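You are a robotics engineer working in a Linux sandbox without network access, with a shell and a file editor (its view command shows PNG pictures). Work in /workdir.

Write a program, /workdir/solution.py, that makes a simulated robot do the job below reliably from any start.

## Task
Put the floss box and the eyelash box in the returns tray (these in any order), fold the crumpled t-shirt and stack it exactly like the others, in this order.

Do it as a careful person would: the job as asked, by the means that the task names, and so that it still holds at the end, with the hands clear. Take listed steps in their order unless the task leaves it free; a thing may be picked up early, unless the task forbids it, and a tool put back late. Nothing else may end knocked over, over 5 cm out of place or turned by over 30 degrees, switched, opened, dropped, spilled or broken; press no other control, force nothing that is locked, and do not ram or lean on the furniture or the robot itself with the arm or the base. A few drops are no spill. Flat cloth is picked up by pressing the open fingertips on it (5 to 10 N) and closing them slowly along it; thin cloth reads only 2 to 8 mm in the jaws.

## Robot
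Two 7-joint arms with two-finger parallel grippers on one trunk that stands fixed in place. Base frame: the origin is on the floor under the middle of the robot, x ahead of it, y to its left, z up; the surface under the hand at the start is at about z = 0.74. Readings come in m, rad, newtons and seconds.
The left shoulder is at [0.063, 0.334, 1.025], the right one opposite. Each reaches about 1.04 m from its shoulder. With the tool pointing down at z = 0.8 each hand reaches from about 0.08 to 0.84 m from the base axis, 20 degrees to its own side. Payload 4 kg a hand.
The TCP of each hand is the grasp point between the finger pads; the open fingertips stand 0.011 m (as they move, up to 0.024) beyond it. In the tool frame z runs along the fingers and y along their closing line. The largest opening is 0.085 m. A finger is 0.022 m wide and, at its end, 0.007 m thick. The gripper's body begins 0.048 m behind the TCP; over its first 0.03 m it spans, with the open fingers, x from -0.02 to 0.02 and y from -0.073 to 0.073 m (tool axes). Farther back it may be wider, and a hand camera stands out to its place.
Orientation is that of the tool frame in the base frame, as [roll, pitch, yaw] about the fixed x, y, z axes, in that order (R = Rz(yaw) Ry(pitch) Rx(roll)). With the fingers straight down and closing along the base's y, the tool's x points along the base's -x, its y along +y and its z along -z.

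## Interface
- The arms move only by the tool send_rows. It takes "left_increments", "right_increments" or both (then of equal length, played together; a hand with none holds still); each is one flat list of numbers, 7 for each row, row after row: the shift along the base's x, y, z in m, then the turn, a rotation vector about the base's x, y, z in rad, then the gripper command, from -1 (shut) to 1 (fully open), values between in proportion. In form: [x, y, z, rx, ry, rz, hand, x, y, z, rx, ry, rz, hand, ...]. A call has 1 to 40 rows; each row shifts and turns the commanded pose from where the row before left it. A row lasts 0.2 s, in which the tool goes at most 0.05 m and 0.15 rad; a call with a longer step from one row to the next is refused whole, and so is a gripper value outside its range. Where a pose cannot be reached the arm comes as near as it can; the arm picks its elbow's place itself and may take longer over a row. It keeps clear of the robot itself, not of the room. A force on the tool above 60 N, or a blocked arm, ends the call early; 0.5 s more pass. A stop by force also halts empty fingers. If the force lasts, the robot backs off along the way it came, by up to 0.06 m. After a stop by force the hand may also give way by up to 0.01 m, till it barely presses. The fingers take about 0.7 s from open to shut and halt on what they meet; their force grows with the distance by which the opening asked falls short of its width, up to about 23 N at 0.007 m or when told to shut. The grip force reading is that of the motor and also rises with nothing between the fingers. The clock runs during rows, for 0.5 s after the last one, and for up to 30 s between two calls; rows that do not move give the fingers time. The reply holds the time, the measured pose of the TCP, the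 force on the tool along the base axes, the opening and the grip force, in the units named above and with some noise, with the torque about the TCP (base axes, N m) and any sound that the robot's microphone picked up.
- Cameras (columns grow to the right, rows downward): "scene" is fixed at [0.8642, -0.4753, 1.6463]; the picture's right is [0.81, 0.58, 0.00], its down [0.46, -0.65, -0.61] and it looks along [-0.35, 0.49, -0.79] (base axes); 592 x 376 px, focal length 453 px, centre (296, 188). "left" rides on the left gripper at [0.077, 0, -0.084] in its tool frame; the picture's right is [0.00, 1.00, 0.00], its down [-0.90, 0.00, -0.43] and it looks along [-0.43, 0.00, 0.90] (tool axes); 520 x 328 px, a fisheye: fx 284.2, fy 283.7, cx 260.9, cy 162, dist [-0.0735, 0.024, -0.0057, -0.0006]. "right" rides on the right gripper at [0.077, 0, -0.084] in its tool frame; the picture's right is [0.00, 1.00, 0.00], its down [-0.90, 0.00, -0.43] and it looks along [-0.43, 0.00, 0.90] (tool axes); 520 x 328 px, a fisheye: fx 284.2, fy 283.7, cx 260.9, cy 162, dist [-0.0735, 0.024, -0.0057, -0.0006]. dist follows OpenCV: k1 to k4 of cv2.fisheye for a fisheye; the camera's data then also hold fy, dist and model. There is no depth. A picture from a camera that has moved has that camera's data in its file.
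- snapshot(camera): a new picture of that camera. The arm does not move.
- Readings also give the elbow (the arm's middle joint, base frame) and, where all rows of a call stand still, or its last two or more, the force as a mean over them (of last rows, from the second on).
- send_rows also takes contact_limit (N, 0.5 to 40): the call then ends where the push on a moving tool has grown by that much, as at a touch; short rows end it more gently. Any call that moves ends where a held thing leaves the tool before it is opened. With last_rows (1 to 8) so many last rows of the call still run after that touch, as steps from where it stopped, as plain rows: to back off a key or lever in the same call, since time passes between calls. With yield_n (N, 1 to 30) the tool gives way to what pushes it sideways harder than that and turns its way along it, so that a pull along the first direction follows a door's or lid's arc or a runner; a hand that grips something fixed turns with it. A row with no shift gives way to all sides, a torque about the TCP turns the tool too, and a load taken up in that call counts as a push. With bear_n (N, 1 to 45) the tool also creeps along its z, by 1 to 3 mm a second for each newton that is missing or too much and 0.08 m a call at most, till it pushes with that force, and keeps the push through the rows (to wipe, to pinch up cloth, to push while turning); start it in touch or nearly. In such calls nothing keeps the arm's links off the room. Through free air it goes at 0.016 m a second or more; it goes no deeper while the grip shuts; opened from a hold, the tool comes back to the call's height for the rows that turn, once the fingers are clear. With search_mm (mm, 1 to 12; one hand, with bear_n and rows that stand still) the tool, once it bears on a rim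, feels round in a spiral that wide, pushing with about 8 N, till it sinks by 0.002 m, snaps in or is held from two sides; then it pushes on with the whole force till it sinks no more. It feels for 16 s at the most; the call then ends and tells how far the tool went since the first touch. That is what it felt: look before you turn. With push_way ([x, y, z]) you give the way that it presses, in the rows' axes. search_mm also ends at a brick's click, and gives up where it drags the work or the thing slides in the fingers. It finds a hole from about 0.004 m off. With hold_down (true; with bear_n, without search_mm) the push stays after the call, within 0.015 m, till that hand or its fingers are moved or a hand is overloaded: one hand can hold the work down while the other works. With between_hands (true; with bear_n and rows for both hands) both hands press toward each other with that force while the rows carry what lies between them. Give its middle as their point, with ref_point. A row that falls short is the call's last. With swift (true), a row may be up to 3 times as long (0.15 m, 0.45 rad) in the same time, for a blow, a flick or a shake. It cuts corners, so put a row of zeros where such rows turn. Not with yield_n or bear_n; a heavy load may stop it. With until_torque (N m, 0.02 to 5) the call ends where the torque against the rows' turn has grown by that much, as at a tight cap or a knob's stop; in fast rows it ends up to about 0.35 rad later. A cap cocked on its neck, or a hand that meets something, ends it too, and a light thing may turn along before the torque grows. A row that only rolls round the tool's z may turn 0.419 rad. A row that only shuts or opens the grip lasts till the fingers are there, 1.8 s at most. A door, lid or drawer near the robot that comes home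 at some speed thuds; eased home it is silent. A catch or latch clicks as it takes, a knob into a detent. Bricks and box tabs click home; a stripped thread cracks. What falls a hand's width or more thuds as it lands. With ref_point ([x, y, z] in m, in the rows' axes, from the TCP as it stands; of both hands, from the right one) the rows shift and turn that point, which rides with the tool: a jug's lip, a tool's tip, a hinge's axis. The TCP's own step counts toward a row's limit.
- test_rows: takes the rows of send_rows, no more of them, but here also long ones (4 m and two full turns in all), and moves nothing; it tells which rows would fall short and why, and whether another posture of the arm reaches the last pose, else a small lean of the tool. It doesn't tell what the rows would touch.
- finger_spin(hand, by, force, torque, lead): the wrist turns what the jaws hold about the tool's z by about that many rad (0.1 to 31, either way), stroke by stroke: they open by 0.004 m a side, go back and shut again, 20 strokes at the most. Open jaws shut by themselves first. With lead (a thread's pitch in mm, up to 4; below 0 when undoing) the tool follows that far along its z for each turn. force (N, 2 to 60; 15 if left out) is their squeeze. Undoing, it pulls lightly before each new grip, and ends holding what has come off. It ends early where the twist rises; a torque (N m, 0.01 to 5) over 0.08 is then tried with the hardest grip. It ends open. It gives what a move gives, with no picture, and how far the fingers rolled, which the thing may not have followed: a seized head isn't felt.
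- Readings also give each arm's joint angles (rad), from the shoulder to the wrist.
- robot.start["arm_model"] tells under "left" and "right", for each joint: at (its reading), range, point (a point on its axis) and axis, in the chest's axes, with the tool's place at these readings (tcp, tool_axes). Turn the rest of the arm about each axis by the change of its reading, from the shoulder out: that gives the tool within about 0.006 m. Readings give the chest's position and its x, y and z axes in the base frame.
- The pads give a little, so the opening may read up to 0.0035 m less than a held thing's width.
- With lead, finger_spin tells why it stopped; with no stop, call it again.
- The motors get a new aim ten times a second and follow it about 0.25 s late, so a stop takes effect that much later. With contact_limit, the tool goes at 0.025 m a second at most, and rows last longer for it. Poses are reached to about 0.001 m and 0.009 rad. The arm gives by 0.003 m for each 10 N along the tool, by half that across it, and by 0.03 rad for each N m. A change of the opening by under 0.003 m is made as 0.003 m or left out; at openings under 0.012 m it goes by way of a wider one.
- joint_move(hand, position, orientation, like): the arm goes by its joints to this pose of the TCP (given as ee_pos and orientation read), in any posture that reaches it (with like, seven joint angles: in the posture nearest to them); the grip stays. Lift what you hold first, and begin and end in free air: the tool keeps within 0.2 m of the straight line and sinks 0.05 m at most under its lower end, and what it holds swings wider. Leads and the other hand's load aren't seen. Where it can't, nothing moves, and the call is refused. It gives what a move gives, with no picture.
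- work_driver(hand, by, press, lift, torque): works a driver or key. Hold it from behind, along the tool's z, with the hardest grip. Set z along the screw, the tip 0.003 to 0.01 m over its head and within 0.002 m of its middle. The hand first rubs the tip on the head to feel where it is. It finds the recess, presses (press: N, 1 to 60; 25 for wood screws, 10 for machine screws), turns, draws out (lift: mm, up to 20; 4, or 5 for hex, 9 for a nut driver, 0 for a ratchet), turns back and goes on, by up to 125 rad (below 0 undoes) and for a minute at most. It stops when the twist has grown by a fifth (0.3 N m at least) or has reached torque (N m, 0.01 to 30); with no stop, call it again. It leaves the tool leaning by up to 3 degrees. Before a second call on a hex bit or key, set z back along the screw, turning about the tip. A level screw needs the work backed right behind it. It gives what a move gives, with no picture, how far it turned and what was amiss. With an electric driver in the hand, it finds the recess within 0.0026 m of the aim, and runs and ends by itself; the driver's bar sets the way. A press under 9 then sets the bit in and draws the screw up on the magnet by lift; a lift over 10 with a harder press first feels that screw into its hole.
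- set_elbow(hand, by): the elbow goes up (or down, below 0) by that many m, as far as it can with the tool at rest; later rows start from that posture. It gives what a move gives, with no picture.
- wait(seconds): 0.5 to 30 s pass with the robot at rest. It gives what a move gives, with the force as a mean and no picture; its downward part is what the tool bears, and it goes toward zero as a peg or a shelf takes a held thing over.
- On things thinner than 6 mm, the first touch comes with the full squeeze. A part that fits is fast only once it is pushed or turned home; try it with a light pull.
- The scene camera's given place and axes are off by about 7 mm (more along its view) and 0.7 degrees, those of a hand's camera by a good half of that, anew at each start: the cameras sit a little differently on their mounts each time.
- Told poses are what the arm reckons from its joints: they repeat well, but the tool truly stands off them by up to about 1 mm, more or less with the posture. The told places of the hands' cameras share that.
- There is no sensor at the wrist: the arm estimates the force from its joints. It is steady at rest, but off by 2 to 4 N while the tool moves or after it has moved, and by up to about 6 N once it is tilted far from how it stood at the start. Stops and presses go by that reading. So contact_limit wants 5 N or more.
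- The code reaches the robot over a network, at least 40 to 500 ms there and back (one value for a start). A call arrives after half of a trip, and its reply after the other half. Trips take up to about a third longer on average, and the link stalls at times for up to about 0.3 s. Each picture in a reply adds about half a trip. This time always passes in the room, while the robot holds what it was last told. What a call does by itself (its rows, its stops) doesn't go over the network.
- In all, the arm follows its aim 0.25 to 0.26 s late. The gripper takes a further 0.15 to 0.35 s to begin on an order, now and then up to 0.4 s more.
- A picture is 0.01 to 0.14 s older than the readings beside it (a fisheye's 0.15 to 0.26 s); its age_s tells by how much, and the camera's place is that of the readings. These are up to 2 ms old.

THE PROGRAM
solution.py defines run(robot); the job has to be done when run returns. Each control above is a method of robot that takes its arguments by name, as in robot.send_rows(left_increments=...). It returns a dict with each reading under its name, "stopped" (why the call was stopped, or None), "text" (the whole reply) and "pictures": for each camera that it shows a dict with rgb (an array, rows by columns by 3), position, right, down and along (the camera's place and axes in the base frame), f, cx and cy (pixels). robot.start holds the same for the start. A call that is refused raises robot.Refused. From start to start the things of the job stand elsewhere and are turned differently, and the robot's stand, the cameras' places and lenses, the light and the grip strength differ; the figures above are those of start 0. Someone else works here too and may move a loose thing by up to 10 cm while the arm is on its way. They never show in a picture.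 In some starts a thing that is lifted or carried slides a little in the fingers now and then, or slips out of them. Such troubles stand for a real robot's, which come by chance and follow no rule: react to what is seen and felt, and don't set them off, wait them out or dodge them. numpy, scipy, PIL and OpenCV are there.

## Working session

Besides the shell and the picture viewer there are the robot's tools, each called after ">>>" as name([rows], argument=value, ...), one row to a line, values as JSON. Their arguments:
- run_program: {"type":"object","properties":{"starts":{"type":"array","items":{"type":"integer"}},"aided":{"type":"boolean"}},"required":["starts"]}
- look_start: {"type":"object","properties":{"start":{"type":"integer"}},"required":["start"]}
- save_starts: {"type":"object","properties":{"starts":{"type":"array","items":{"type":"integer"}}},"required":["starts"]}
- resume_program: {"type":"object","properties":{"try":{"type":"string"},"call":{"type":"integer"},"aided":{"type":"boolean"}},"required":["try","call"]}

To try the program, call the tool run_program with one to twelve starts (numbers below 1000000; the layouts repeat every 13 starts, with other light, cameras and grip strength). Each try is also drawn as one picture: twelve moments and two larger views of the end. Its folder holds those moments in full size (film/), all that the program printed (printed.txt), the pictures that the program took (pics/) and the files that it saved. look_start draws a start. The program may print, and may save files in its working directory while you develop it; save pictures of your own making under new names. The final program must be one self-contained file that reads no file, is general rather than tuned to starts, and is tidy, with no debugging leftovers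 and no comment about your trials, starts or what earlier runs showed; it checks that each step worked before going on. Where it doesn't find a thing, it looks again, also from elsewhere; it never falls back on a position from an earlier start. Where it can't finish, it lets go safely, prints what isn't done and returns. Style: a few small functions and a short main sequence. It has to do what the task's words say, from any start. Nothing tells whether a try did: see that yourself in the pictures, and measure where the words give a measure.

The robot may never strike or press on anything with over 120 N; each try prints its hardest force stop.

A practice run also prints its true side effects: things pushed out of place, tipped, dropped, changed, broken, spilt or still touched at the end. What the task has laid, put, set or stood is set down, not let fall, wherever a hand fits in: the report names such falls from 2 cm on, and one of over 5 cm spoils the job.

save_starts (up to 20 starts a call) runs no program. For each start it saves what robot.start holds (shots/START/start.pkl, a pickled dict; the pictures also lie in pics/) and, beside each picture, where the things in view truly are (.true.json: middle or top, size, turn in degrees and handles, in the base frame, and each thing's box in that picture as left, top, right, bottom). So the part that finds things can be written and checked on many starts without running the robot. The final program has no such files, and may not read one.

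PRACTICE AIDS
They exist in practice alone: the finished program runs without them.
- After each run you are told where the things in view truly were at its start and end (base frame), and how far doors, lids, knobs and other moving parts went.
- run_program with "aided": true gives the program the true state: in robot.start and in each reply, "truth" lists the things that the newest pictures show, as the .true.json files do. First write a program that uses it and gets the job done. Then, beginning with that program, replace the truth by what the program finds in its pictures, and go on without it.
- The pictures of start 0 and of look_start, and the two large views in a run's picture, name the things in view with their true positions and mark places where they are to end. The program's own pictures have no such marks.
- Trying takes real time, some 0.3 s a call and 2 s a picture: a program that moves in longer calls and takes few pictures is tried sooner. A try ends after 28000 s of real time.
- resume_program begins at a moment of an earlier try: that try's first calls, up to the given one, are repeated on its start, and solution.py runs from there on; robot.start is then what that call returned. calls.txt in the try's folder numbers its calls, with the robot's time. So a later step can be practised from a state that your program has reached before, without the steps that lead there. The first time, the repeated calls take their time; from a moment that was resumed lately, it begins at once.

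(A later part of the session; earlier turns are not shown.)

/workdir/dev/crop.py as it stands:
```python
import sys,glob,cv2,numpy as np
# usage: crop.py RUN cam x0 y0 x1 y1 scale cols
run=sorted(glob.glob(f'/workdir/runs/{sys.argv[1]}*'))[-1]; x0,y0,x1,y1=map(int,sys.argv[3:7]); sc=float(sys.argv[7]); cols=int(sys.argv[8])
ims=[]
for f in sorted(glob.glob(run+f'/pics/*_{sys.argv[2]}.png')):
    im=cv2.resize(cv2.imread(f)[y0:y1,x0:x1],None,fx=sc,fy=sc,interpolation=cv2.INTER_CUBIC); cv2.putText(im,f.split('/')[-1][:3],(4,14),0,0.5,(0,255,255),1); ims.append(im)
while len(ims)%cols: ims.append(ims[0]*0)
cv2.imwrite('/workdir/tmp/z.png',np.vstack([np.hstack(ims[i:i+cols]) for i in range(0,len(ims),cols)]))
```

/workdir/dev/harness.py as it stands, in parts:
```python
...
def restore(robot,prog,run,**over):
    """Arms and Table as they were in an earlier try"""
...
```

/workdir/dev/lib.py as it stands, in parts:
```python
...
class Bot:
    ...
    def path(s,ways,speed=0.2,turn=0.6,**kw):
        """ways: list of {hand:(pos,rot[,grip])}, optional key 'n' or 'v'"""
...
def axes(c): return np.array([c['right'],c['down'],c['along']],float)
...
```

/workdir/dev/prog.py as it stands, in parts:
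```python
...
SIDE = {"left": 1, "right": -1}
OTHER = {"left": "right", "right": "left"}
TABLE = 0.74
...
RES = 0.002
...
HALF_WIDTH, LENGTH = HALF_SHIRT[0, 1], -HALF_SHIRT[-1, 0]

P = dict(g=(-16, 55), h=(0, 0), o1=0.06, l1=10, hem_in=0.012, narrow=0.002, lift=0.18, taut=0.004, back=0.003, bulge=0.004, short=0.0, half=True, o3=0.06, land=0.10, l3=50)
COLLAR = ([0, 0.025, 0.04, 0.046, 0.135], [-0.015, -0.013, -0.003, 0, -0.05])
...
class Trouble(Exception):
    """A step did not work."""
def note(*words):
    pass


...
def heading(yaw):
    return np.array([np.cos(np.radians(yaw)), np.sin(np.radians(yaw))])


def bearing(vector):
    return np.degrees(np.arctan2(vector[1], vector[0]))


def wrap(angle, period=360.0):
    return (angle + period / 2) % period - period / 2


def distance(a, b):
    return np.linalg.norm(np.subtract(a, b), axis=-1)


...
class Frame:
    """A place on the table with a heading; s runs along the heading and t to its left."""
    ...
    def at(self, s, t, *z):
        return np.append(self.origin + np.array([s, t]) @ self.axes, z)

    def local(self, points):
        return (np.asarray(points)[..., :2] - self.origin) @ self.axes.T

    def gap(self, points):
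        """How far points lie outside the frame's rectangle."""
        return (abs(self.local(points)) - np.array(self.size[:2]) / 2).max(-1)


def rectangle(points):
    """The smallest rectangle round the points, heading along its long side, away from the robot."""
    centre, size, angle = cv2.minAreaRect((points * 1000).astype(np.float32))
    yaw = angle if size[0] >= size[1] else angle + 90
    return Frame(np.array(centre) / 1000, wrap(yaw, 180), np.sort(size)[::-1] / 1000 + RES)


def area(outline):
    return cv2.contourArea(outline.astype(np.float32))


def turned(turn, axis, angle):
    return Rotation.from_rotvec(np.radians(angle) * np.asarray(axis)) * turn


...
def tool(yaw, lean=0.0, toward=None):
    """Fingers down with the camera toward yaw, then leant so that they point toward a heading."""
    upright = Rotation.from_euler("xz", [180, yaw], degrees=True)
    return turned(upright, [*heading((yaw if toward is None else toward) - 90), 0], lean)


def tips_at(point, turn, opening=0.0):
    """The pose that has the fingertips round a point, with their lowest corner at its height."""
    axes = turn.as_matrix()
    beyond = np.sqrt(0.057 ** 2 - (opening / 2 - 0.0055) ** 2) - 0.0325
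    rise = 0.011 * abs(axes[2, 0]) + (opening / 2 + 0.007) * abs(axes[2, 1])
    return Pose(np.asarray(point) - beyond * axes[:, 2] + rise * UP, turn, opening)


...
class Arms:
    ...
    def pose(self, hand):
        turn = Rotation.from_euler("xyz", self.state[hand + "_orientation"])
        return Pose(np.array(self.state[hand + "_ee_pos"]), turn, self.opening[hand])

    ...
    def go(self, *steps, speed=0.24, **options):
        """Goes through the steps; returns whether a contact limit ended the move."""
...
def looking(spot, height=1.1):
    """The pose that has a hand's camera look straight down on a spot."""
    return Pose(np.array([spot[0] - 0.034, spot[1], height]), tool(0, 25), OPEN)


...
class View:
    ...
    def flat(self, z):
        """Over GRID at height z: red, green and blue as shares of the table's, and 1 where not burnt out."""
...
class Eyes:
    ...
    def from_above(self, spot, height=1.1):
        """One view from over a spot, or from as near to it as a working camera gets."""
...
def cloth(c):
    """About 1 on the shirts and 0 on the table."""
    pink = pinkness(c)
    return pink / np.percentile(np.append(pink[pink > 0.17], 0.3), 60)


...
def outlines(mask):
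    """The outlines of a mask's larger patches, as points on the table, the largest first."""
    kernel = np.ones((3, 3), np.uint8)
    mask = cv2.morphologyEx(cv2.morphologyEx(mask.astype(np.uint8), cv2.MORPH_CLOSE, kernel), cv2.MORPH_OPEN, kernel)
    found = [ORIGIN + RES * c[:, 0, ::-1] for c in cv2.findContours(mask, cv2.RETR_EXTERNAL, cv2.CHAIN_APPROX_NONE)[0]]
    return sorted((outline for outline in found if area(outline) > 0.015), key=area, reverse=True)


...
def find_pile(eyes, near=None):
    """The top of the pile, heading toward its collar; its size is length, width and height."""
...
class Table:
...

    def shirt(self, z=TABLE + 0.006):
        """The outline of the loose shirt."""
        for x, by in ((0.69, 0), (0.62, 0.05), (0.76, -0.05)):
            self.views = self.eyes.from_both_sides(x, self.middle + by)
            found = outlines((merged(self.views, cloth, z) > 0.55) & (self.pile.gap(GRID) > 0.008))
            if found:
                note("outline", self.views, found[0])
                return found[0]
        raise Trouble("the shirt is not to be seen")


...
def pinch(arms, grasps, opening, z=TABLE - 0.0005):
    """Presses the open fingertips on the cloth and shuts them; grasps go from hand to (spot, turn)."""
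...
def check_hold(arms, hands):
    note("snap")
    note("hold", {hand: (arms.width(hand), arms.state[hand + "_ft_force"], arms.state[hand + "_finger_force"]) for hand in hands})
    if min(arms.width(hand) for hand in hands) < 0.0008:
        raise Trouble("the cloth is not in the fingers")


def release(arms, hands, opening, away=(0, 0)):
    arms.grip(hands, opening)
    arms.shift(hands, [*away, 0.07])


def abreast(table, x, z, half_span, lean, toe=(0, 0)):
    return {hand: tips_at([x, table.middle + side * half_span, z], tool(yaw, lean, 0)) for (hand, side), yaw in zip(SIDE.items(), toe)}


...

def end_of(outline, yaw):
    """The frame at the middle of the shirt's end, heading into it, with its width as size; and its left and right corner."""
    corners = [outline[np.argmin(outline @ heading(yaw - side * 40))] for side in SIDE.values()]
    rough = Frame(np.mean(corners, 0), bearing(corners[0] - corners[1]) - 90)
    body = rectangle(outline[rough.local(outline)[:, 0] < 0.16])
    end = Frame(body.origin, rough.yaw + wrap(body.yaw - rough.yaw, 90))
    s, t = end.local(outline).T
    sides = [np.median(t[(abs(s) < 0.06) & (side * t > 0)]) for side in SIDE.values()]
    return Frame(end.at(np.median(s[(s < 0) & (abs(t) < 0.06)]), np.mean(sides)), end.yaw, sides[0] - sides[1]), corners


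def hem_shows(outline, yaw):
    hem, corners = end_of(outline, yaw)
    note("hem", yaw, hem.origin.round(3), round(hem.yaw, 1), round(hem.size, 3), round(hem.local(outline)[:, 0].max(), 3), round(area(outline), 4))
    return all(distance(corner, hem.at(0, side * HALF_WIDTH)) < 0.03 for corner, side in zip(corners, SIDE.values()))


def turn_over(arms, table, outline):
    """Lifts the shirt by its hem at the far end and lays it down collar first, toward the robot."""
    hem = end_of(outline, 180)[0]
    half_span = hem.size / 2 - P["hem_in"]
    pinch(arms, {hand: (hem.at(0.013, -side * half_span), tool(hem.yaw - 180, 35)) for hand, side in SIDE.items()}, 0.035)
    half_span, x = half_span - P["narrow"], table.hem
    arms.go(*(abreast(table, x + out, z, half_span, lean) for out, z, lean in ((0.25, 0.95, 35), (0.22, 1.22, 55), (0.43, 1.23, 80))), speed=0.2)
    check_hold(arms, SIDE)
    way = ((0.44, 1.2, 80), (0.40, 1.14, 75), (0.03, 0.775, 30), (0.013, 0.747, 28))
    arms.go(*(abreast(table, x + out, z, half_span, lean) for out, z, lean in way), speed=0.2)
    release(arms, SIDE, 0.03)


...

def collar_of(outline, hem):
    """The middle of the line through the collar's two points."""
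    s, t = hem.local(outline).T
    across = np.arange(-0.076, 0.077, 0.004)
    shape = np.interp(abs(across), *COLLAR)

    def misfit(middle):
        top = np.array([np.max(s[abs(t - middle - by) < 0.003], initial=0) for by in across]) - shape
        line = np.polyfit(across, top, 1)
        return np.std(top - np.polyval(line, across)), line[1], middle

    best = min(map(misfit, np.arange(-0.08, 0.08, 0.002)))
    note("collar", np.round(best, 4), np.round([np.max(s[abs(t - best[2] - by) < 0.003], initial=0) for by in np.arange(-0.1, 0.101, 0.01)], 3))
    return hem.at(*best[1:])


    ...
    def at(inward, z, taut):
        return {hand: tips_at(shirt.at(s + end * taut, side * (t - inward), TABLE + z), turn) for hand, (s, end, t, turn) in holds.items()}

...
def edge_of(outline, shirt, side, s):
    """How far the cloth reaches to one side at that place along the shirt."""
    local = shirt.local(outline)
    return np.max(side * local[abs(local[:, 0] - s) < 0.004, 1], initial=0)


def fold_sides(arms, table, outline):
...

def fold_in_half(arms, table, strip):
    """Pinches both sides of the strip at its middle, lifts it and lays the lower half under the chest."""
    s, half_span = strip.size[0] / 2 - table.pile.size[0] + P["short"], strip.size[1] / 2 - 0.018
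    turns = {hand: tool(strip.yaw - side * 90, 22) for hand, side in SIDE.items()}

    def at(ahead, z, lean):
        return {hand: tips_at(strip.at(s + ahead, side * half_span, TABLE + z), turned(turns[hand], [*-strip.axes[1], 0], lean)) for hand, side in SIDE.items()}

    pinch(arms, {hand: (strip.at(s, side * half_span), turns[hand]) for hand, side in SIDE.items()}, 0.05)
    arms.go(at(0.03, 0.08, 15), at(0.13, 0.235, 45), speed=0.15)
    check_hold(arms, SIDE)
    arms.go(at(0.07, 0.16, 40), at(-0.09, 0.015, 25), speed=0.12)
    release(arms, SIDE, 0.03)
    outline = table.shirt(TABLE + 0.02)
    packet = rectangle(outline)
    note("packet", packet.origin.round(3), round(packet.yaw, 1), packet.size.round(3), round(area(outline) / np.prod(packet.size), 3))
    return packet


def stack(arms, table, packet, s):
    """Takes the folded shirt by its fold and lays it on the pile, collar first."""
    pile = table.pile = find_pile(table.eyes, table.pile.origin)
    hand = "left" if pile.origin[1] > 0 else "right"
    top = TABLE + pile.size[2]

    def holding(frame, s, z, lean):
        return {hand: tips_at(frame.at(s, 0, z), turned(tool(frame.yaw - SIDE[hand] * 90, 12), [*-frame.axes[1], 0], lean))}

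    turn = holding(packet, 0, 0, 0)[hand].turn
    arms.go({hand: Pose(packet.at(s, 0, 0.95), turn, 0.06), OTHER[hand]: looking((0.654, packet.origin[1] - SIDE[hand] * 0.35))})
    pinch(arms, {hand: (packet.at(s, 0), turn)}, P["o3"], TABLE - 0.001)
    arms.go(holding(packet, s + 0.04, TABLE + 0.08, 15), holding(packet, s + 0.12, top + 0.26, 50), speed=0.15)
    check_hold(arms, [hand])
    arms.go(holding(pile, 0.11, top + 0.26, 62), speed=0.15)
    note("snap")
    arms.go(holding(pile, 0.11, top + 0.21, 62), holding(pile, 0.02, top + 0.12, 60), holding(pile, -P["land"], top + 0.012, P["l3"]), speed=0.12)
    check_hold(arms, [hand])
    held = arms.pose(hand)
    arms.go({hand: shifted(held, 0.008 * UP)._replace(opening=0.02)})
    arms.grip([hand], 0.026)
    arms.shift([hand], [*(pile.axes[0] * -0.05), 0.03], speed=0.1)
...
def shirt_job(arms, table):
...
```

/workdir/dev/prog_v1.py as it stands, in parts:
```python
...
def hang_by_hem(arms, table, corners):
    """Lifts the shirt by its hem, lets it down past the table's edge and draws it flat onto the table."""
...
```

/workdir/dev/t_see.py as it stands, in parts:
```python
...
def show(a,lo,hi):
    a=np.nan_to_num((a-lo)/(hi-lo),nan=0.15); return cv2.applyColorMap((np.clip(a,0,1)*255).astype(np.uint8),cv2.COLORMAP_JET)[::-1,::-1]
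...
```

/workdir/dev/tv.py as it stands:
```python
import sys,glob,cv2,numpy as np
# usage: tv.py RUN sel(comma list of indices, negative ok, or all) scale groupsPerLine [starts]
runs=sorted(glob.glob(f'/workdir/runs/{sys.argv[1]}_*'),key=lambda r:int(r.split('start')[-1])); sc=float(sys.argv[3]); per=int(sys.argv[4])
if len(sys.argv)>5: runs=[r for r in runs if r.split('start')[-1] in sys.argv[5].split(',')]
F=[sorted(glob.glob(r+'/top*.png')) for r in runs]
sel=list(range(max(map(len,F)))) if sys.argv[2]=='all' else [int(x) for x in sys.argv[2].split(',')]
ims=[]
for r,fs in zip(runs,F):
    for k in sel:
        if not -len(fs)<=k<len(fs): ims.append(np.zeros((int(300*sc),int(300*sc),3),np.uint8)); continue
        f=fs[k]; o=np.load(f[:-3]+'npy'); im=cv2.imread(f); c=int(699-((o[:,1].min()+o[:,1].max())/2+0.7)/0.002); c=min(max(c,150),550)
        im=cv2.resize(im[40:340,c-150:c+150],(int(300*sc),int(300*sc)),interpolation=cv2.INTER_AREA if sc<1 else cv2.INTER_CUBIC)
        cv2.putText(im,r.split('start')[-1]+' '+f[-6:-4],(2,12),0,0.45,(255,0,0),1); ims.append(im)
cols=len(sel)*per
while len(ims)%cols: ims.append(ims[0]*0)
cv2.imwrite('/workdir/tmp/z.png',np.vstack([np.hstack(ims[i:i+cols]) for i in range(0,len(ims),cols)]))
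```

View /workdir/tmp/z.png

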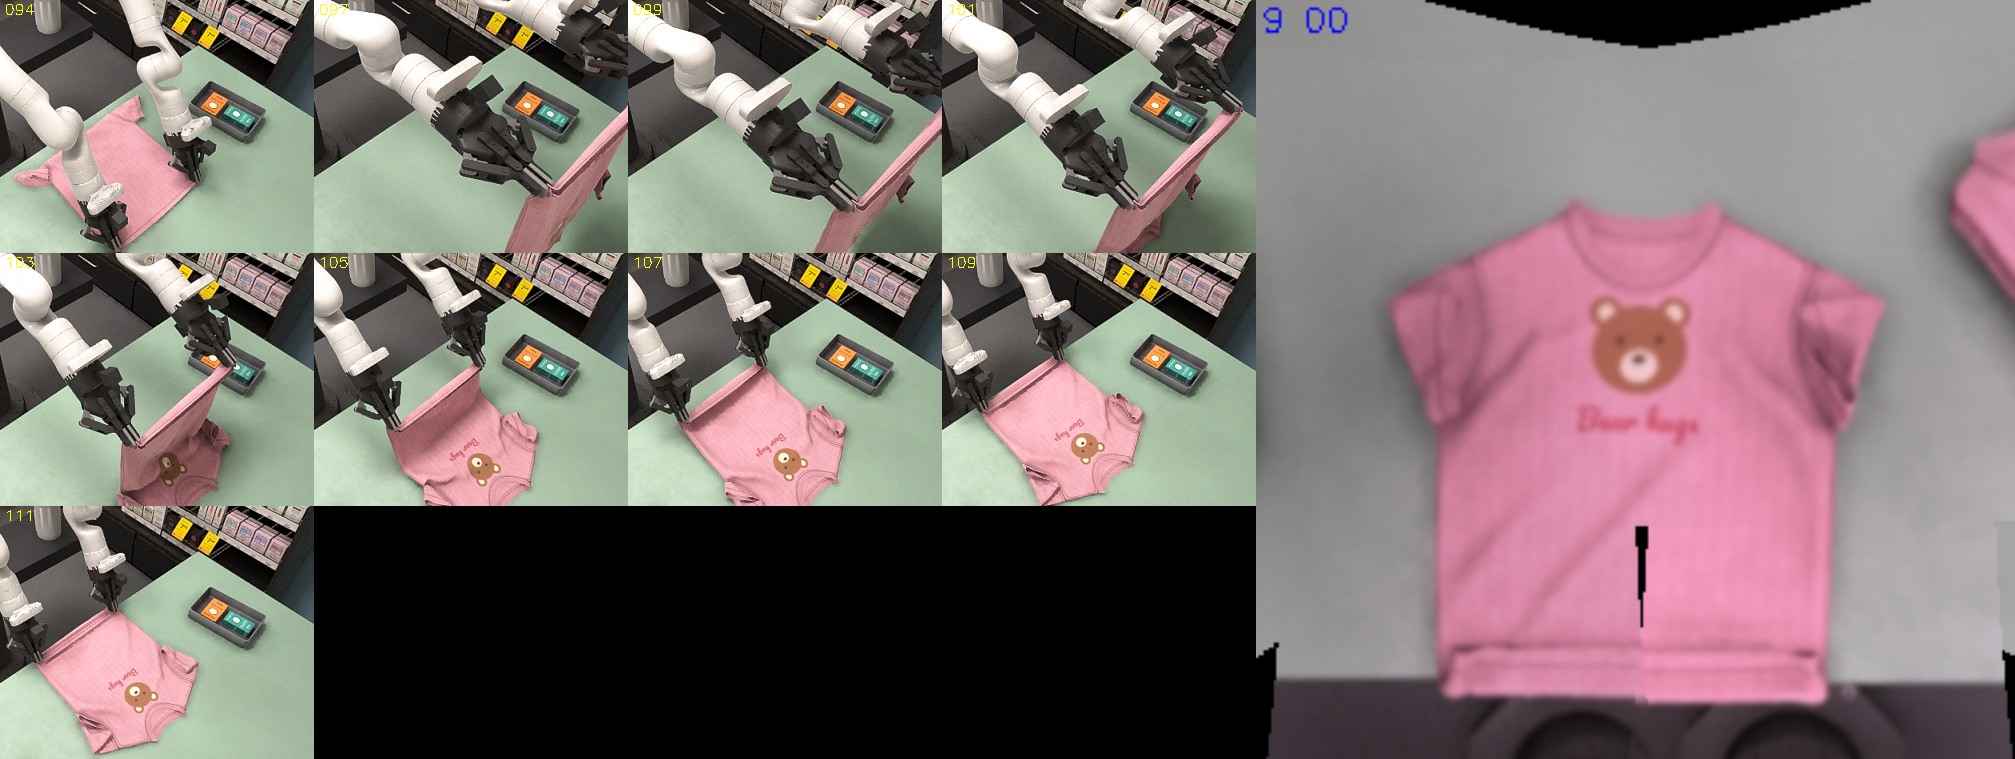

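```bash
cd /workdir; python3 - <<'E'
s=open('dev/prog.py').read()
a=s.index('def abreast'); b=s.index('def end_of')
s=s[:a]+'''def abreast(table, x, z, half_span, lean):
    """Both hands side by side over the lane, clear of whatever stands under them."""
    spots = {hand: np.array([x, table.middle + side * half_span]) for hand, side in SIDE.items()}
    return {hand: tips_at([*spot, max(z, table.height(spot) + 0.006)], tool(0, lean)) for hand, spot in spots.items()}


def hang_by_tips(arms, table, outline):
    """Lifts a crumpled shirt by its two nearest tips, lets it down past the table's edge and draws it onto the table."""
    hull = cv2.convexHull(outline.astype(np.float32))[:, 0].astype(float)
    tips = max(combinations(hull, 3), key=lambda three: distance(three, np.roll(three, 1, 0)).sum())
    tips = sorted(sorted(tips, key=lambda tip: tip[0])[:2], key=lambda tip: -tip[1])
    ahead = bearing(tips[0] - tips[1]) - 98
    grasps = {}
    for hand, tip in zip(SIDE, tips):
        inward = bearing(outline[distance(outline, tip) < 0.05].mean(0) - tip)
        grasps[hand] = (tip + 0.012 * heading(inward), tool(ahead + np.clip(wrap(inward - ahead), -55, 55)))
    note("tips", tips, ahead, {hand: (g[0].round(3), g[1].as_euler("xyz", True).round()) for hand, g in grasps.items()})
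    pinch(arms, grasps, 0.06, TABLE)
    half_span, edge = min(distance(*tips) / 2, 0.17), table.edge
    arms.go(abreast(table, edge + 0.15, 0.93, half_span, 0), abreast(table, edge + 0.1, 1.13, half_span, 20), speed=0.2)
    arms.go(abreast(table, edge + 0.1, 1.13, 0.22, 20), contact_limit=8)
    check_hold(arms, SIDE)
    half_span = distance(*(arms.pose(hand).position for hand in SIDE)) / 2
    way = ((-0.05, 1.13, 20), (-0.05, 0.98, 20), (0.14, 0.84, 25), (0.35, 0.83, 35), (0.375, 0.75, 35))
    arms.go(*(abreast(table, edge + x, z, half_span, lean) for x, z, lean in way), speed=0.2)
    release(arms, SIDE, 0.035)


'''+s[b:]
a=s.index('def turn_over'); b=s.index('def collar_of')
s=s[:a]+'''def hang_by_hem(arms, table, outline):
    """Lifts the shirt by its hem and lays it down again collar first, toward the robot."""
    hem = end_of(outline, 0)[0]
    half_span = hem.size / 2 - P["hem_in"]
    pinch(arms, {hand: (hem.at(0.013, side * half_span), tool(hem.yaw, 25)) for hand, side in SIDE.items()}, 0.035)
    half_span, x = half_span - P["narrow"], table.hem
    arms.go(*(abreast(table, x + out, z, half_span, lean) for out, z, lean in ((0.17, 0.96, 35), (0.3, 1.22, 60), (0.46, 1.22, 80))), speed=0.2)
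    check_hold(arms, SIDE)
    way = ((0.465, 1.19, 80), (0.43, 1.14, 72), (0.2, 0.9, 45), (0.06, 0.77, 28), (0.013, 0.747, 25))
    arms.go(*(abreast(table, x + out, z, half_span, lean) for out, z, lean in way), speed=0.2)
    release(arms, SIDE, 0.03)


def spread_shirt(arms, table):
    """Gets the shirt's body to lie flat and face up with its hem at the robot; returns its outline."""
    for _ in range(3):
        outline = table.shirt()
        if not hem_shows(outline, 0):
            hang_by_tips(arms, table, outline)
        elif np.ptp(outline[:, 0]) < LENGTH - 0.035:
            hang_by_hem(arms, table, outline)
        else:
            return outline
    raise Trouble("the shirt does not lie flat")


'''+s[b:]
s=s.replace('''    def shirt(self, z''','''    def height(self, spot):
        """The height of what stands under a hand at that spot."""
        return TABLE + max(thing.size[2] * (thing.gap(spot) < 0.055) for thing in (self.tray, self.pile))

    def shirt(self, z''')
s=s.replace("g=(-16, 55), h=(0, 0), o1=0.06, l1=10, ","")
open('dev/prog.py','w').write(s)
E
cat > solution.py <<'E'
import sys; sys.path.insert(0,'/workdir/dev')
import prog, harness
from prog import *
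prog.SNAPS=True
def entry(robot):
    arms,table=harness.restore(robot,prog,'015_start9'); table.hem=table.edge+0.004
    shirt_job(arms,table)
def run(robot):
    harness.go(robot,prog,entry)
E
```

```text
(no output)
```

>>> resume_program(try="015_start9", call=50, aided=true)

```text
start 9: the program ran to its end; ended at 226 s after 74 calls; force stops 0; side effects: none; picture: runs/025_start9/film.png
truly, at the start (base frame, m): floss box middle [0.563, 0.392, 0.752], turned 8.0 degrees; returns top [0.753, 0.48, 0.744], turned -81.0 degrees; eyelash box middle [0.567, -0.233, 0.75], turned 164.0 degrees; pink t-shirt middle [0.652, 0.161, 0.752], its own corners (two of the hem, then the upper outer ends) [[0.773, 0.264, 0.763], [0.6, 0.148, 0.771], [0.666, -0.083, 0.741], [0.511, 0.209, 0.753]], the middle of its top edge [0.708, 0.166, 0.742], 41% lying open; returns tray middle [0.753, 0.48, 0.76], turned -81.0 degrees
truly, at the end (base frame, m): floss box middle [0.793, 0.487, 0.756], turned 99.0 degrees; returns top [0.753, 0.48, 0.744], turned -81.0 degrees; eyelash box middle [0.715, 0.474, 0.754], turned -171.0 degrees; pink t-shirt middle [0.699, 0.094, 0.757], its own corners (two of the hem, then the upper outer ends) [[0.778, 0.153, 0.75], [0.772, 0.024, 0.751], [0.726, 0.1, 0.763], [0.748, 0.096, 0.755]], the middle of its top edge [0.81, 0.092, 0.742], 29% lying open; folded pink t-shirt middle [0.845, -0.267, 0.792], turned -56.0 degrees; folded pink t-shirt middle [0.843, -0.272, 0.771], turned -55.0 degrees; folded pink t-shirt middle [0.852, -0.274, 0.75], turned -57.0 degrees; returns tray middle [0.753, 0.48, 0.76], turned -81.0 degrees
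CRASH ] - SIDE[hand] * 0.35))})
    ~~~~~~~^^^^^^^^^^^^^^^^^^^^^^^^^^^^^^^^^^^^^^^^^^^^^^^^^^^^^^^^^^^^^^^^^^^^^^^^^^^^^^^^^^^^^^^^^^^^^^^^^^^^^^^^^^^^^^^^^^^^^^
  File "/workdir/dev/prog.py", line 171, in go
    raise Trouble("a hand did not reach its place")
prog.Trouble: a hand did not reach its place
```

```bash
cd /workdir; grep -v "^ \|mean force\|snap" runs/025_start9/log.txt | cut -c1-330; python3 dev/tv.py 025 all 0.9 1; cp tmp/z.png tmp/a.png; python3 dev/crop.py 025 scene 60 40 520 376 0.85 4
```

```text
[0 0s] P {'hem_in': 0.012, 'narrow': 0.002, 'lift': 0.18, 'taut': 0.004, 'back': 0.003, 'bulge': 0.004, 'short': 0.0, 'half': True, 'o3': 0.06, 'land': 0.1, 'l3': 50}
[4 108s] top00 own [[0.773, 0.264, 0.763], [0.6, 0.148, 0.771], [0.666, -0.083, 0.741], [0.511, 0.209, 0.753]] neck [0.708, 0.166, 0.742] open 0.41 TOP 0.788
[4 108s] hem 0 [0.593 0.072] 15.2 0.245 0.276 0.0594
[4 108s] tips [array([0.50400001, 0.208     ]), array([ 0.66000003, -0.084     ])] 20.11321138440546 {'left': (array([0.516, 0.209]), array([180.,   0.,   3.])), 'right': (array([ 0.658, -0.072]), array([180.,   0.,  75.]))}
[8 116s] hold {'left': (0.0026, [1.3, 1.3, 10.7], 22.1), 'right': (0.0043, [-1.0, 0.9, 10.2], 10.1)}
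[11 123s] hold {'left': (0.0026, [0.2, -2.9, 0.2], 21.7), 'right': (0.004, [0.4, 1.0, 0.2], 22.1)}
[17 132s] top01 own [[0.672, 0.234, 0.742], [0.681, -0.065, 0.747], [0.851, -0.142, 0.741], [0.877, 0.305, 0.741]] neck [0.867, 0.073, 0.75] open 0.59 TOP 0.783
[17 132s] hem 0 [0.672 0.087] -0.7 0.312 0.26 0.0853
[21 138s] hold {'left': (0.0026, [-0.1, -1.4, 3.7], 21.2), 'right': (0.0023, [-0.3, 2.0, 3.7], 21.7)}
[23 142s] hold {'left': (0.0026, [1.6, -0.9, -0.8], 21.7), 'right': (0.0023, [0.7, 0.4, 1.5], 22.1)}
[29 151s] top02 own [[0.5, 0.254, 0.742], [0.514, -0.052, 0.747], [0.796, -0.07, 0.741], [0.805, 0.29, 0.741]] neck [0.922, 0.089, 0.742] open 0.91 TOP 0.773
[29 151s] hem 0 [0.503 0.102] -1.5 0.311 0.431 0.1355
[29 151s] collar [ 0.0019  0.4319 -0.002 ] [0.404 0.41  0.414 0.417 0.425 0.431 0.425 0.422 0.42  0.418 0.418 0.417
[34 159s] hold {'left': (0.0033, [1.4, 0.0, 5.9], 21.8), 'right': (0.0036, [0.0, -0.5, 4.2], 22.1)}
[36 162s] hold {'left': (0.0033, [1.2, -0.7, -0.9], 21.9), 'right': (0.0036, [0.3, -0.3, -0.3], 22.1)}
[43 172s] top03 own [[0.501, 0.247, 0.742], [0.503, 0.043, 0.742], [0.834, 0.122, 0.741], [0.811, 0.291, 0.741]] neck [0.923, 0.074, 0.742] open 0.74 TOP 0.773
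[43 172s] collar [ 0.0022  0.4387 -0.022 ] [0.247 0.394 0.428 0.429 0.434 0.438 0.433 0.428 0.426 0.425 0.424 0.425
[43 172s] first side [0.496 0.09 ] -2.0 [0.083 0.087 0.088 0.09  0.087 0.087]
[48 181s] hold {'left': (0.0036, [1.5, 0.1, 3.9], 22.1), 'right': (0.0036, [0.0, -1.0, 4.8], 22.0)}
[50 183s] hold {'left': (0.0036, [0.4, -0.4, -0.2], 21.8), 'right': (0.0036, [-0.7, -0.5, 0.3], 22.1)}
[57 193s] top04 own [[0.496, 0.13, 0.742], [0.504, 0.056, 0.742], [0.839, 0.132, 0.741], [0.832, 0.061, 0.746]] neck [0.923, 0.084, 0.742] open 0.53 TOP 0.766
[57 193s] strip [0.712 0.095] -2.6 [0.442 0.188] [array([0.084, 0.088, 0.089, 0.088, 0.091, 0.09 ]), array([0.088, 0.091, 0.092, 0.092, 0.091, 0.092])]
[57 193s] collar [0.002  0.4426 0.002 ] [0.    0.405 0.429 0.43  0.438 0.439 0.435 0.43  0.43  0.427 0.429 0.429
[61 205s] hold {'left': (0.0076, [0.9, -0.7, 5.6], 8.3), 'right': (0.0053, [0.2, -0.9, 8.8], 22.3)}
[63 207s] hold {'left': (0.0069, [1.5, 0.2, -1.5], 6.4), 'right': (0.005, [-1.8, -2.0, 0.2], 21.4)}
[69 217s] top05 own [[0.778, 0.153, 0.75], [0.772, 0.024, 0.751], [0.726, 0.1, 0.763], [0.748, 0.096, 0.755]] neck [0.81, 0.092, 0.742] open 0.29 TOP 0.782
[69 217s] packet [0.708 0.098] 88.9 [0.225 0.221] 0.816
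[73 220s] pile [ 0.842 -0.266] 34.3 [0.225 0.185] 0.795 [0.101 0.108]
[74 226s] ! send_rows None ['right hand out of reach, approached as far as the arm can: row 14 (row 14: joint 4 at its end (1 is at the shoulder); short by 0.007 m and 0.07 rad)']
[74 226s] short {'right': (array([ 0.706, -0.002,  0.95 ]), array([ 0.728, -0.104,  1.008]), [0.3, -0.3, 1.2], [0.192, 1.183, -0.499, 0.021, 0.182, 1.861, 1.62]), 'left': (array([0.62 , 0.448, 1.1  ]), array([0.62 , 0.406, 1.1  ]), [0.3, -1.3, 0.2], [-0.667, 0.391, -0.74, 1.395, 0.293, 1.023, -0.073])}
[74 226s] Traceback (most recent call last):
prog.Trouble: a hand did not reach its place

[74 226s] end real 1155 {'name': 'pink t-shirt', 'centre': [0.699, 0.094, 0.757], 'corners': [[0.792, 0.208, 0.748], [0.615, 0.184, 0.769], [0.604, 0.007, 0.766], [0.796, -0.003, 0.756]], 'top_z': 0.782, 'own_corners': [[0.778, 0.153, 0.75], [0.772, 0.024, 0.751], [0.726, 0.1, 0.763], [0.748, 0.096, 0.755]], 'lies_open': 0.29, '
```

View /workdir/tmp/a.png

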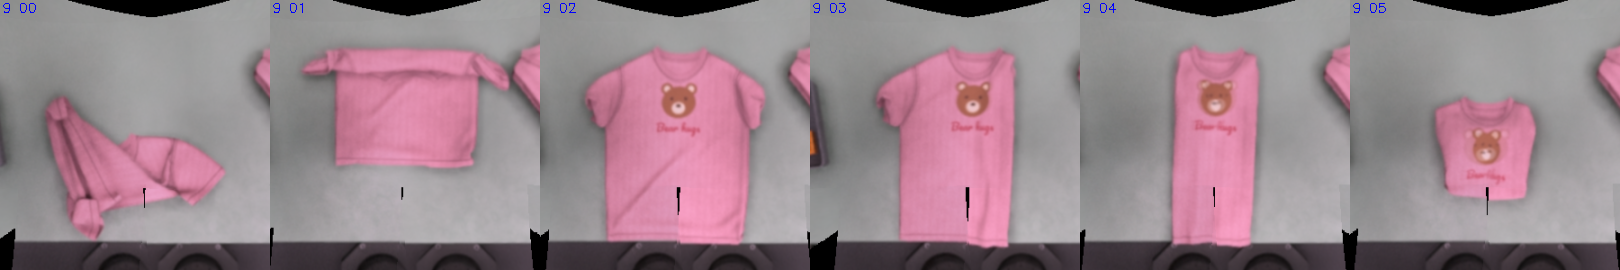

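View /workdir/tmp/z.png

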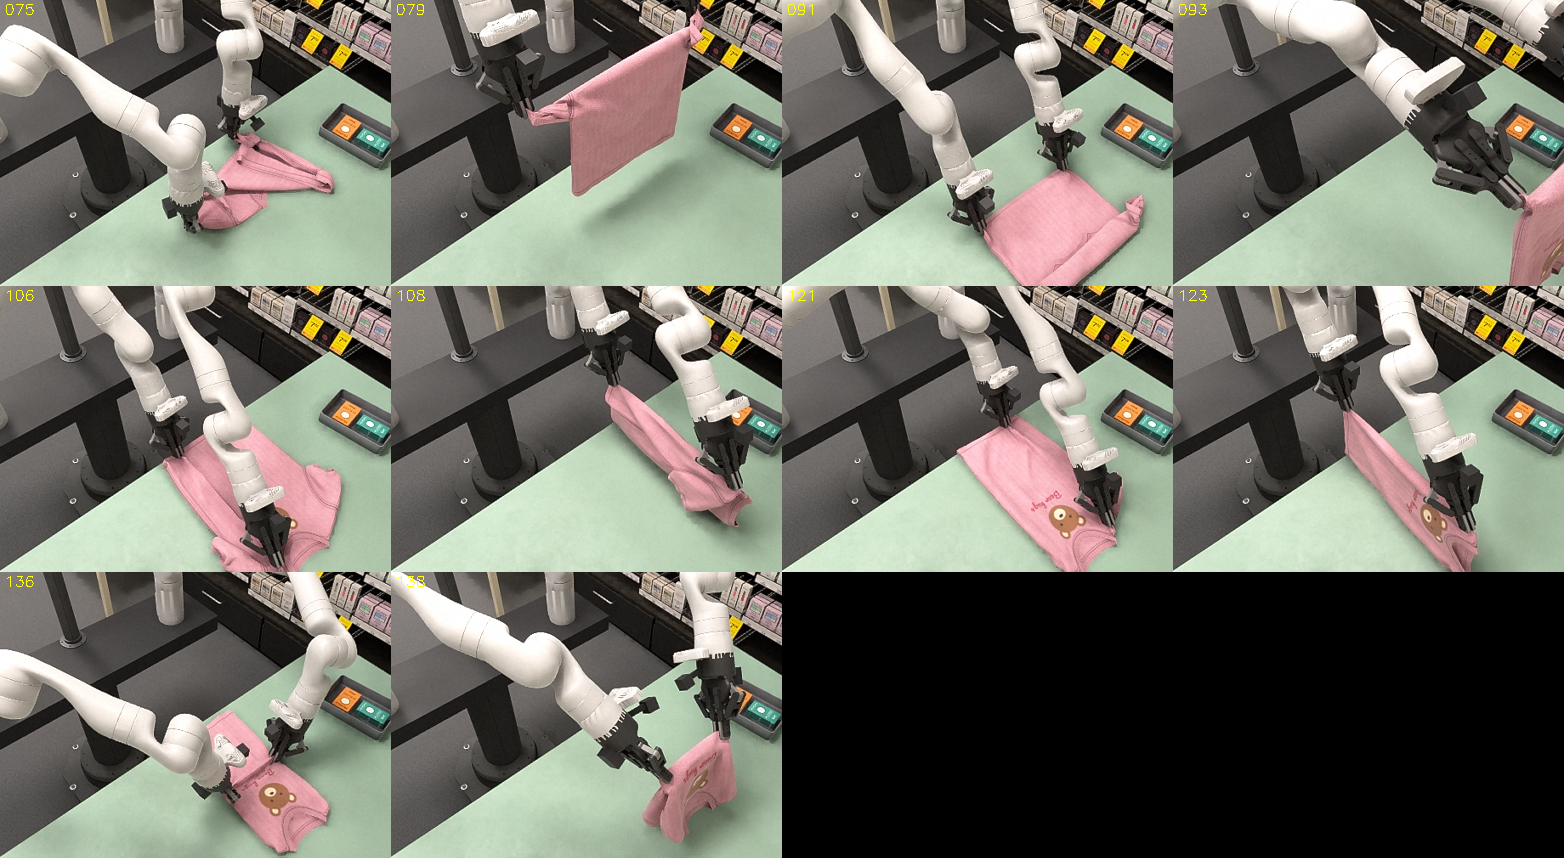

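```bash
cd /workdir; sed -n 105,109p runs/025_start9/calls.txt; python3 - <<'E'
s=open('dev/prog.py').read()
a=s.index('def fold_in_half'); b=s.index('def run(robot)')
s=s[:a]+'''def fold_in_half(arms, table, strip):
    """Lifts the strip by its shoulders, lays its lower half down on its face and the chest back over it."""
    below, half_span = 0.045, strip.size[1] / 2 - 0.012
    hang = strip.size[0] - below
    end = Frame((P["xc"] - below, table.middle), 0)

    def at(s, z, lean):
        return {hand: tips_at(end.at(s, side * half_span, TABLE + z), tool(end.yaw - side * 14, lean)) for hand, side in SIDE.items()}

    pinch(arms, {hand: (strip.at(strip.size[0] / 2 - below, side * half_span), tool(strip.yaw - side * 14, 45)) for hand, side in SIDE.items()}, 0.04)
    touch = P["touch"]
    arms.go(at(-0.15, 0.2, 45), at(-0.15, hang + 0.02, 55), at(touch + 0.02, hang + 0.02, 72), speed=0.2)
    check_hold(arms, SIDE)
    arms.go(at(touch, hang - 0.02, 70), at(touch - 0.2, hang - 0.2, 45), speed=0.15)
    note("snap")
    arms.go(at(-0.09, 0.135, 45), at(-0.03, 0.075, 45), at(0, 0.022, 45), speed=0.12)
    check_hold(arms, SIDE)
    release(arms, SIDE, 0.03)
    outline = table.shirt(TABLE + 0.02)
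    packet = rectangle(outline)
    note("packet", packet.origin.round(3), round(packet.yaw, 1), packet.size.round(3), round(area(outline) / np.prod(packet.size), 3))
    return packet


def stack(arms, table, packet):
    """Takes the folded shirt by the side next to the pile and slides it up onto the pile."""
    pile = table.pile = find_pile(table.eyes, table.pile.origin)
    hand = "left" if pile.origin[1] > 0 else "right"
    side, top = SIDE[hand], TABLE + pile.size[2]
    s, t = P["com"], packet.size[1] / 2 - 0.012

    def holding(frame, t, z):
        return {hand: tips_at(frame.at(s, side * t, z), tool(frame.yaw, 42))}

    arms.go({hand: holding(packet, t, 0.92)[hand]._replace(opening=0.05), OTHER[hand]: looking((0.654, packet.origin[1] - side * 0.35))})
    pinch(arms, {hand: (packet.at(s, side * t), tool(packet.yaw, 42))}, P["o3"], TABLE - 0.001)
    arms.go(holding(packet, t - 0.01, TABLE + 0.06), holding(pile, -0.13, top + P["h1"]), speed=0.12)
    check_hold(arms, [hand])
    arms.go(holding(pile, -0.03, top + P["h2"]), speed=0.1)
    note("snap")
    arms.go(holding(pile, t - 0.04, top + 0.045), holding(pile, t + P["land"], top + 0.008), speed=0.1)
    check_hold(arms, [hand])
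    release(arms, [hand], 0.04)
    view = table.eyes.from_above(pile.origin)
    note("snap")
    outline = outlines(cloth(view.flat(top + 0.02)) > 0.55)[0]
    note("outline", [view], outline, top + 0.02)
    note("stacked", pile.local(outline).min(0).round(3), pile.local(outline).max(0).round(3))


def shirt_job(arms, table):
    stack(arms, table, fold_in_half(arms, table, fold_sides(arms, table, spread_shirt(arms, table))))


'''+s[b:]
s=s.replace("short=0.0, half=True, o3=0.06, land=0.10, l3=50","xc=0.88, touch=0.01, com=0.01, o3=0.06, h1=0.05, h2=0.09, land=-0.005")
open('dev/prog.py','w').write(s)
E
cat > solution.py <<'E'
import sys; sys.path.insert(0,'/workdir/dev')
import prog, harness
from prog import *
prog.SNAPS=True
def entry(robot):
    arms,table=harness.restore(robot,prog,'015_start9'); table.hem=table.edge+0.004
    stack(arms,table,fold_in_half(arms,table,Frame((0.712,0.095),-2.6,(0.442,0.188))))
def run(robot):
    harness.go(robot,prog,entry)
E
```

```text
105 193.0 s send_rows
106 193.1 s snapshot
107 193.2 s snapshot
108 197.4 s send_rows
109 199.0 s send_rows
```

>>> resume_program(try="025_start9", call=107, aided=true)

```text
start 9: the program ran to its end; ended at 226 s after 21 calls; force stops 0; side effects: none; picture: runs/026_start9/film.png
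truly, at the start (base frame, m): floss box middle [0.563, 0.392, 0.752], turned 8.0 degrees; returns top [0.753, 0.48, 0.744], turned -81.0 degrees; eyelash box middle [0.567, -0.233, 0.75], turned 164.0 degrees; pink t-shirt middle [0.652, 0.161, 0.752], its own corners (two of the hem, then the upper outer ends) [[0.773, 0.264, 0.763], [0.6, 0.148, 0.771], [0.666, -0.083, 0.741], [0.511, 0.209, 0.753]], the middle of its top edge [0.708, 0.166, 0.742], 41% lying open; returns tray middle [0.753, 0.48, 0.76], turned -81.0 degrees
truly, at the end (base frame, m): floss box middle [0.793, 0.487, 0.756], turned 99.0 degrees; returns top [0.753, 0.48, 0.744], turned -81.0 degrees; eyelash box middle [0.715, 0.474, 0.754], turned -171.0 degrees; pink t-shirt middle [0.738, 0.1, 0.752], its own corners (two of the hem, then the upper outer ends) [[0.805, 0.254, 0.742], [0.805, -0.044, 0.75], [0.719, -0.03, 0.762], [0.718, 0.192, 0.746]], the middle of its top edge [0.875, 0.103, 0.742], 41% lying open; folded pink t-shirt middle [0.845, -0.267, 0.792], turned -56.0 degrees; folded pink t-shirt middle [0.843, -0.272, 0.771], turned -55.0 degrees; folded pink t-shirt middle [0.852, -0.274, 0.75], turned -57.0 degrees; returns tray middle [0.753, 0.48, 0.76], turned -81.0 degrees
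CRASH - side * 0.35))})
    ~~~~~~~^^^^^^^^^^^^^^^^^^^^^^^^^^^^^^^^^^^^^^^^^^^^^^^^^^^^^^^^^^^^^^^^^^^^^^^^^^^^^^^^^^^^^^^^^^^^^^^^^^^^^^^^^^^^^^^^^^^^^^^^^^^^^^
  File "/workdir/dev/prog.py", line 171, in go
    raise Trouble("a hand did not reach its place")
prog.Trouble: a hand did not reach its place
```

```bash
cd /workdir; cat > dev/show.sh <<'E'
# usage: show.sh RUN [scale]
cd /workdir; grep -v "^ \|mean force\|snap\|\] P \|end real" runs/$1_*/log.txt | cut -c1-300; python3 dev/tv.py $1 all 1 1; cp tmp/z.png tmp/a.png; python3 dev/crop.py $1 scene 60 60 520 376 ${2:-0.85} 4; python3 -c "
import cv2,numpy as np
a=cv2.imread('tmp/a.png'); z=cv2.imread('tmp/z.png'); w=max(a.shape[1],z.shape[1]); p=lambda i:np.pad(i,((0,0),(0,w-i.shape[1]),(0,0))); cv2.imwrite('tmp/z.png',np.vstack([p(z),p(a)]))"
E
bash dev/show.sh 026
```

```text
[5 201s] hold {'left': (0.004, [0.7, -1.5, 5.2], 22.4), 'right': (0.0036, [-1.0, 1.8, 6.3], 21.3)}
[7 205s] hold {'left': (0.004, [1.7, -2.4, 0.1], 21.1), 'right': (0.0036, [0.2, 2.9, 2.4], 21.7)}
[11 211s] hold {'left': (0.004, [1.2, -4.0, 0.0], 22.0), 'right': (0.0036, [-0.6, 4.1, 2.4], 21.3)}
[16 218s] top00 own [[0.805, 0.254, 0.742], [0.805, -0.044, 0.75], [0.719, -0.03, 0.762], [0.718, 0.192, 0.746]] neck [0.875, 0.103, 0.742] open 0.41 TOP 0.787
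[16 218s] packet [0.758 0.108] -90.0 [0.294 0.246] 0.784
[20 221s] pile [ 0.842 -0.265] 34.0 [0.221 0.183] 0.801 [0.1   0.107]
[21 226s] ! send_rows None ['right hand out of reach, approached as far as the arm can: row 7 (row 7: joint 4 at its end (1 is at the shoulder); short by 0.018 m and 0.07 rad)']
[21 226s] short {'right': (array([0.647, 0.114, 0.945]), array([ 0.695, -0.04 ,  1.008]), [0.1, -0.7, 1.4], [0.696, 1.22, 0.588, 0.04, 0.068, 1.89, -1.372]), 'left': (array([0.62 , 0.458, 1.1  ]), array([0.62 , 0.412, 1.1  ]), [1.7, -0.4, 0.8], [-0.581, 0.354, -0.571, 1.405, 0.183, 0.995, 0.019])}
[21 226s] Traceback (most recent call last):
prog.Trouble: a hand did not reach its place
```

View /workdir/tmp/z.png

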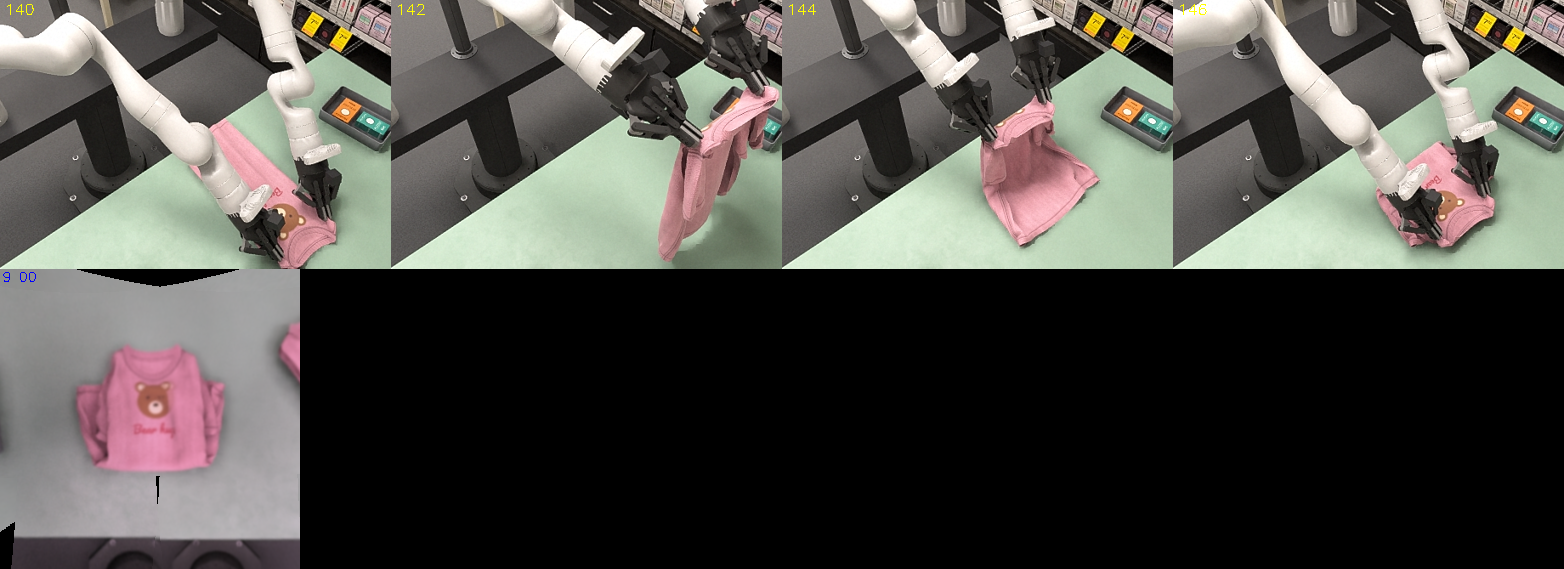

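```bash
cd /workdir; sed -n 118,120p runs/025_start9/calls.txt; python3 - <<'E'
s=open('dev/prog.py').read()
a=s.index('def fold_in_half'); b=s.index('def stack')
s=s[:a]+'''def fold_in_half(arms, table, strip):
    """Pinches both sides of the strip at its middle, lifts it and lays the lower half under the chest."""
    s, half_span = strip.size[0] / 2 - table.pile.size[0] + P["short"], strip.size[1] / 2 - P["inset"]
    if P["across"]:
        turns = {hand: tool(strip.yaw - side * 14, 20) for hand, side in SIDE.items()}
    else:
        turns = {hand: tool(strip.yaw - side * 90, 22) for hand, side in SIDE.items()}

    def at(ahead, z, lean, wider=P["wider"]):
        return {hand: tips_at(strip.at(s + ahead, side * (half_span + wider), TABLE + z), turned(turns[hand], [*-strip.axes[1], 0], lean)) for hand, side in SIDE.items()}

    pinch(arms, {hand: (strip.at(s, side * half_span), turns[hand]) for hand, side in SIDE.items()}, P["o2"])
    way = P["way"]
    if P["swift"]:
        arms.go(*(at(*point) for point in way), speed=P["swift"], swift=True)
    else:
        arms.go(*(at(*point) for point in way), speed=P["v2"])
    check_hold(arms, SIDE)
    release(arms, SIDE, 0.03)
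    return find_packet(table, strip.yaw)


def find_packet(table, yaw):
    outline = table.shirt(TABLE + 0.02)
    packet = rectangle(outline)
    packet = Frame(packet.origin, yaw + wrap(packet.yaw - yaw, 90))
    packet.size = np.ptp(packet.local(outline), axis=0) + RES
    note("packet", packet.origin.round(3), round(packet.yaw, 1), packet.size.round(3), round(area(outline) / np.prod(packet.size), 3),
         [round(edge_of(outline, packet, 1, s) + edge_of(outline, packet, -1, s), 3) for s in (-0.08, -0.04, 0, 0.04, 0.07)])
    return packet


'''+s[b:]
s=s.replace("xc=0.88, touch=0.01, ","short=0.0, inset=0.018, across=False, wider=0, o2=0.05, swift=0, v2=0.15, way=((0.03, 0.08, 15), (0.13, 0.235, 45), (0.07, 0.16, 40), (-0.09, 0.015, 25)), ")
s=s.replace("s, t = P[\"com\"], packet.size[1] / 2 - 0.012","s, t = P[\"com\"], packet.size[1] / 2 - 0.016")
s=s.replace("(0.14, 0.84, 25), (0.35, 0.83, 35), (0.375, 0.75, 35))","(0.14, 0.84, 25), (0.32, 0.83, 35), (0.345, 0.75, 35))")
open('dev/prog.py','w').write(s)
E
cat > solution.py <<'E'
import sys; sys.path.insert(0,'/workdir/dev')
import prog, harness
from prog import *
prog.SNAPS=True
def entry(robot):
    arms,table=harness.restore(robot,prog,'015_start9'); table.hem=table.edge+0.004
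    stack(arms,table,find_packet(table,0))
def run(robot):
    harness.go(robot,prog,entry)
E
```

```text
118 216.8 s snapshot
119 217.0 s snapshot
120 218.6 s send_rows
```

>>> resume_program(try="025_start9", call=119, aided=true)

```text
start 9: the program ran to its end; ended at 250 s after 24 calls; force stops 0; side effects: none; picture: runs/027_start9/film.png
truly, at the start (base frame, m): floss box middle [0.563, 0.392, 0.752], turned 8.0 degrees; returns top [0.753, 0.48, 0.744], turned -81.0 degrees; eyelash box middle [0.567, -0.233, 0.75], turned 164.0 degrees; pink t-shirt middle [0.652, 0.161, 0.752], its own corners (two of the hem, then the upper outer ends) [[0.773, 0.264, 0.763], [0.6, 0.148, 0.771], [0.666, -0.083, 0.741], [0.511, 0.209, 0.753]], the middle of its top edge [0.708, 0.166, 0.742], 41% lying open; returns tray middle [0.753, 0.48, 0.76], turned -81.0 degrees
truly, at the end (base frame, m): floss box middle [0.793, 0.487, 0.756], turned 99.0 degrees; returns top [0.753, 0.48, 0.744], turned -81.0 degrees; eyelash box middle [0.715, 0.474, 0.754], turned -171.0 degrees; pink t-shirt middle [0.813, -0.233, 0.798], its own corners (two of the hem, then the upper outer ends) [[0.728, -0.103, 0.76], [0.848, -0.147, 0.749], [0.869, -0.242, 0.804], [0.78, -0.134, 0.751]], the middle of its top edge [0.94, -0.223, 0.804], 34% lying open; folded pink t-shirt middle [0.853, -0.278, 0.792], turned -53.0 degrees; folded pink t-shirt middle [0.844, -0.275, 0.771], turned -54.0 degrees; folded pink t-shirt middle [0.852, -0.275, 0.75], turned -57.0 degrees; returns tray middle [0.753, 0.48, 0.76], turned -81.0 degrees
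```

```bash
cd /workdir; bash dev/show.sh 027
```

```text
[4 219s] top00 own [[0.778, 0.153, 0.75], [0.772, 0.024, 0.751], [0.726, 0.1, 0.763], [0.748, 0.096, 0.755]] neck [0.81, 0.092, 0.742] open 0.29 TOP 0.782
[4 219s] packet [0.708 0.098] -1.1 [0.221 0.225] 0.817 [0.182, 0.19, 0.204, 0.222, 0.218]
[8 224s] pile [ 0.844 -0.267] 36.0 [0.226 0.184] 0.795 [0.101 0.109]
[13 238s] hold {'right': (0.0059, [0.0, 2.0, 14.6], 7.6)}
[15 241s] hold {'right': (0.005, [-1.0, -1.2, 0.9], 22.1)}
[19 245s] hold {'right': (0.005, [-2.1, -0.4, 2.9], 21.7)}
[24 250s] top01 own [[0.728, -0.103, 0.76], [0.848, -0.147, 0.749], [0.869, -0.242, 0.804], [0.78, -0.134, 0.751]] neck [0.94, -0.223, 0.804] open 0.34 TOP 0.843
[24 250s] stacked [-0.107 -0.124] [0.113 0.178]
```

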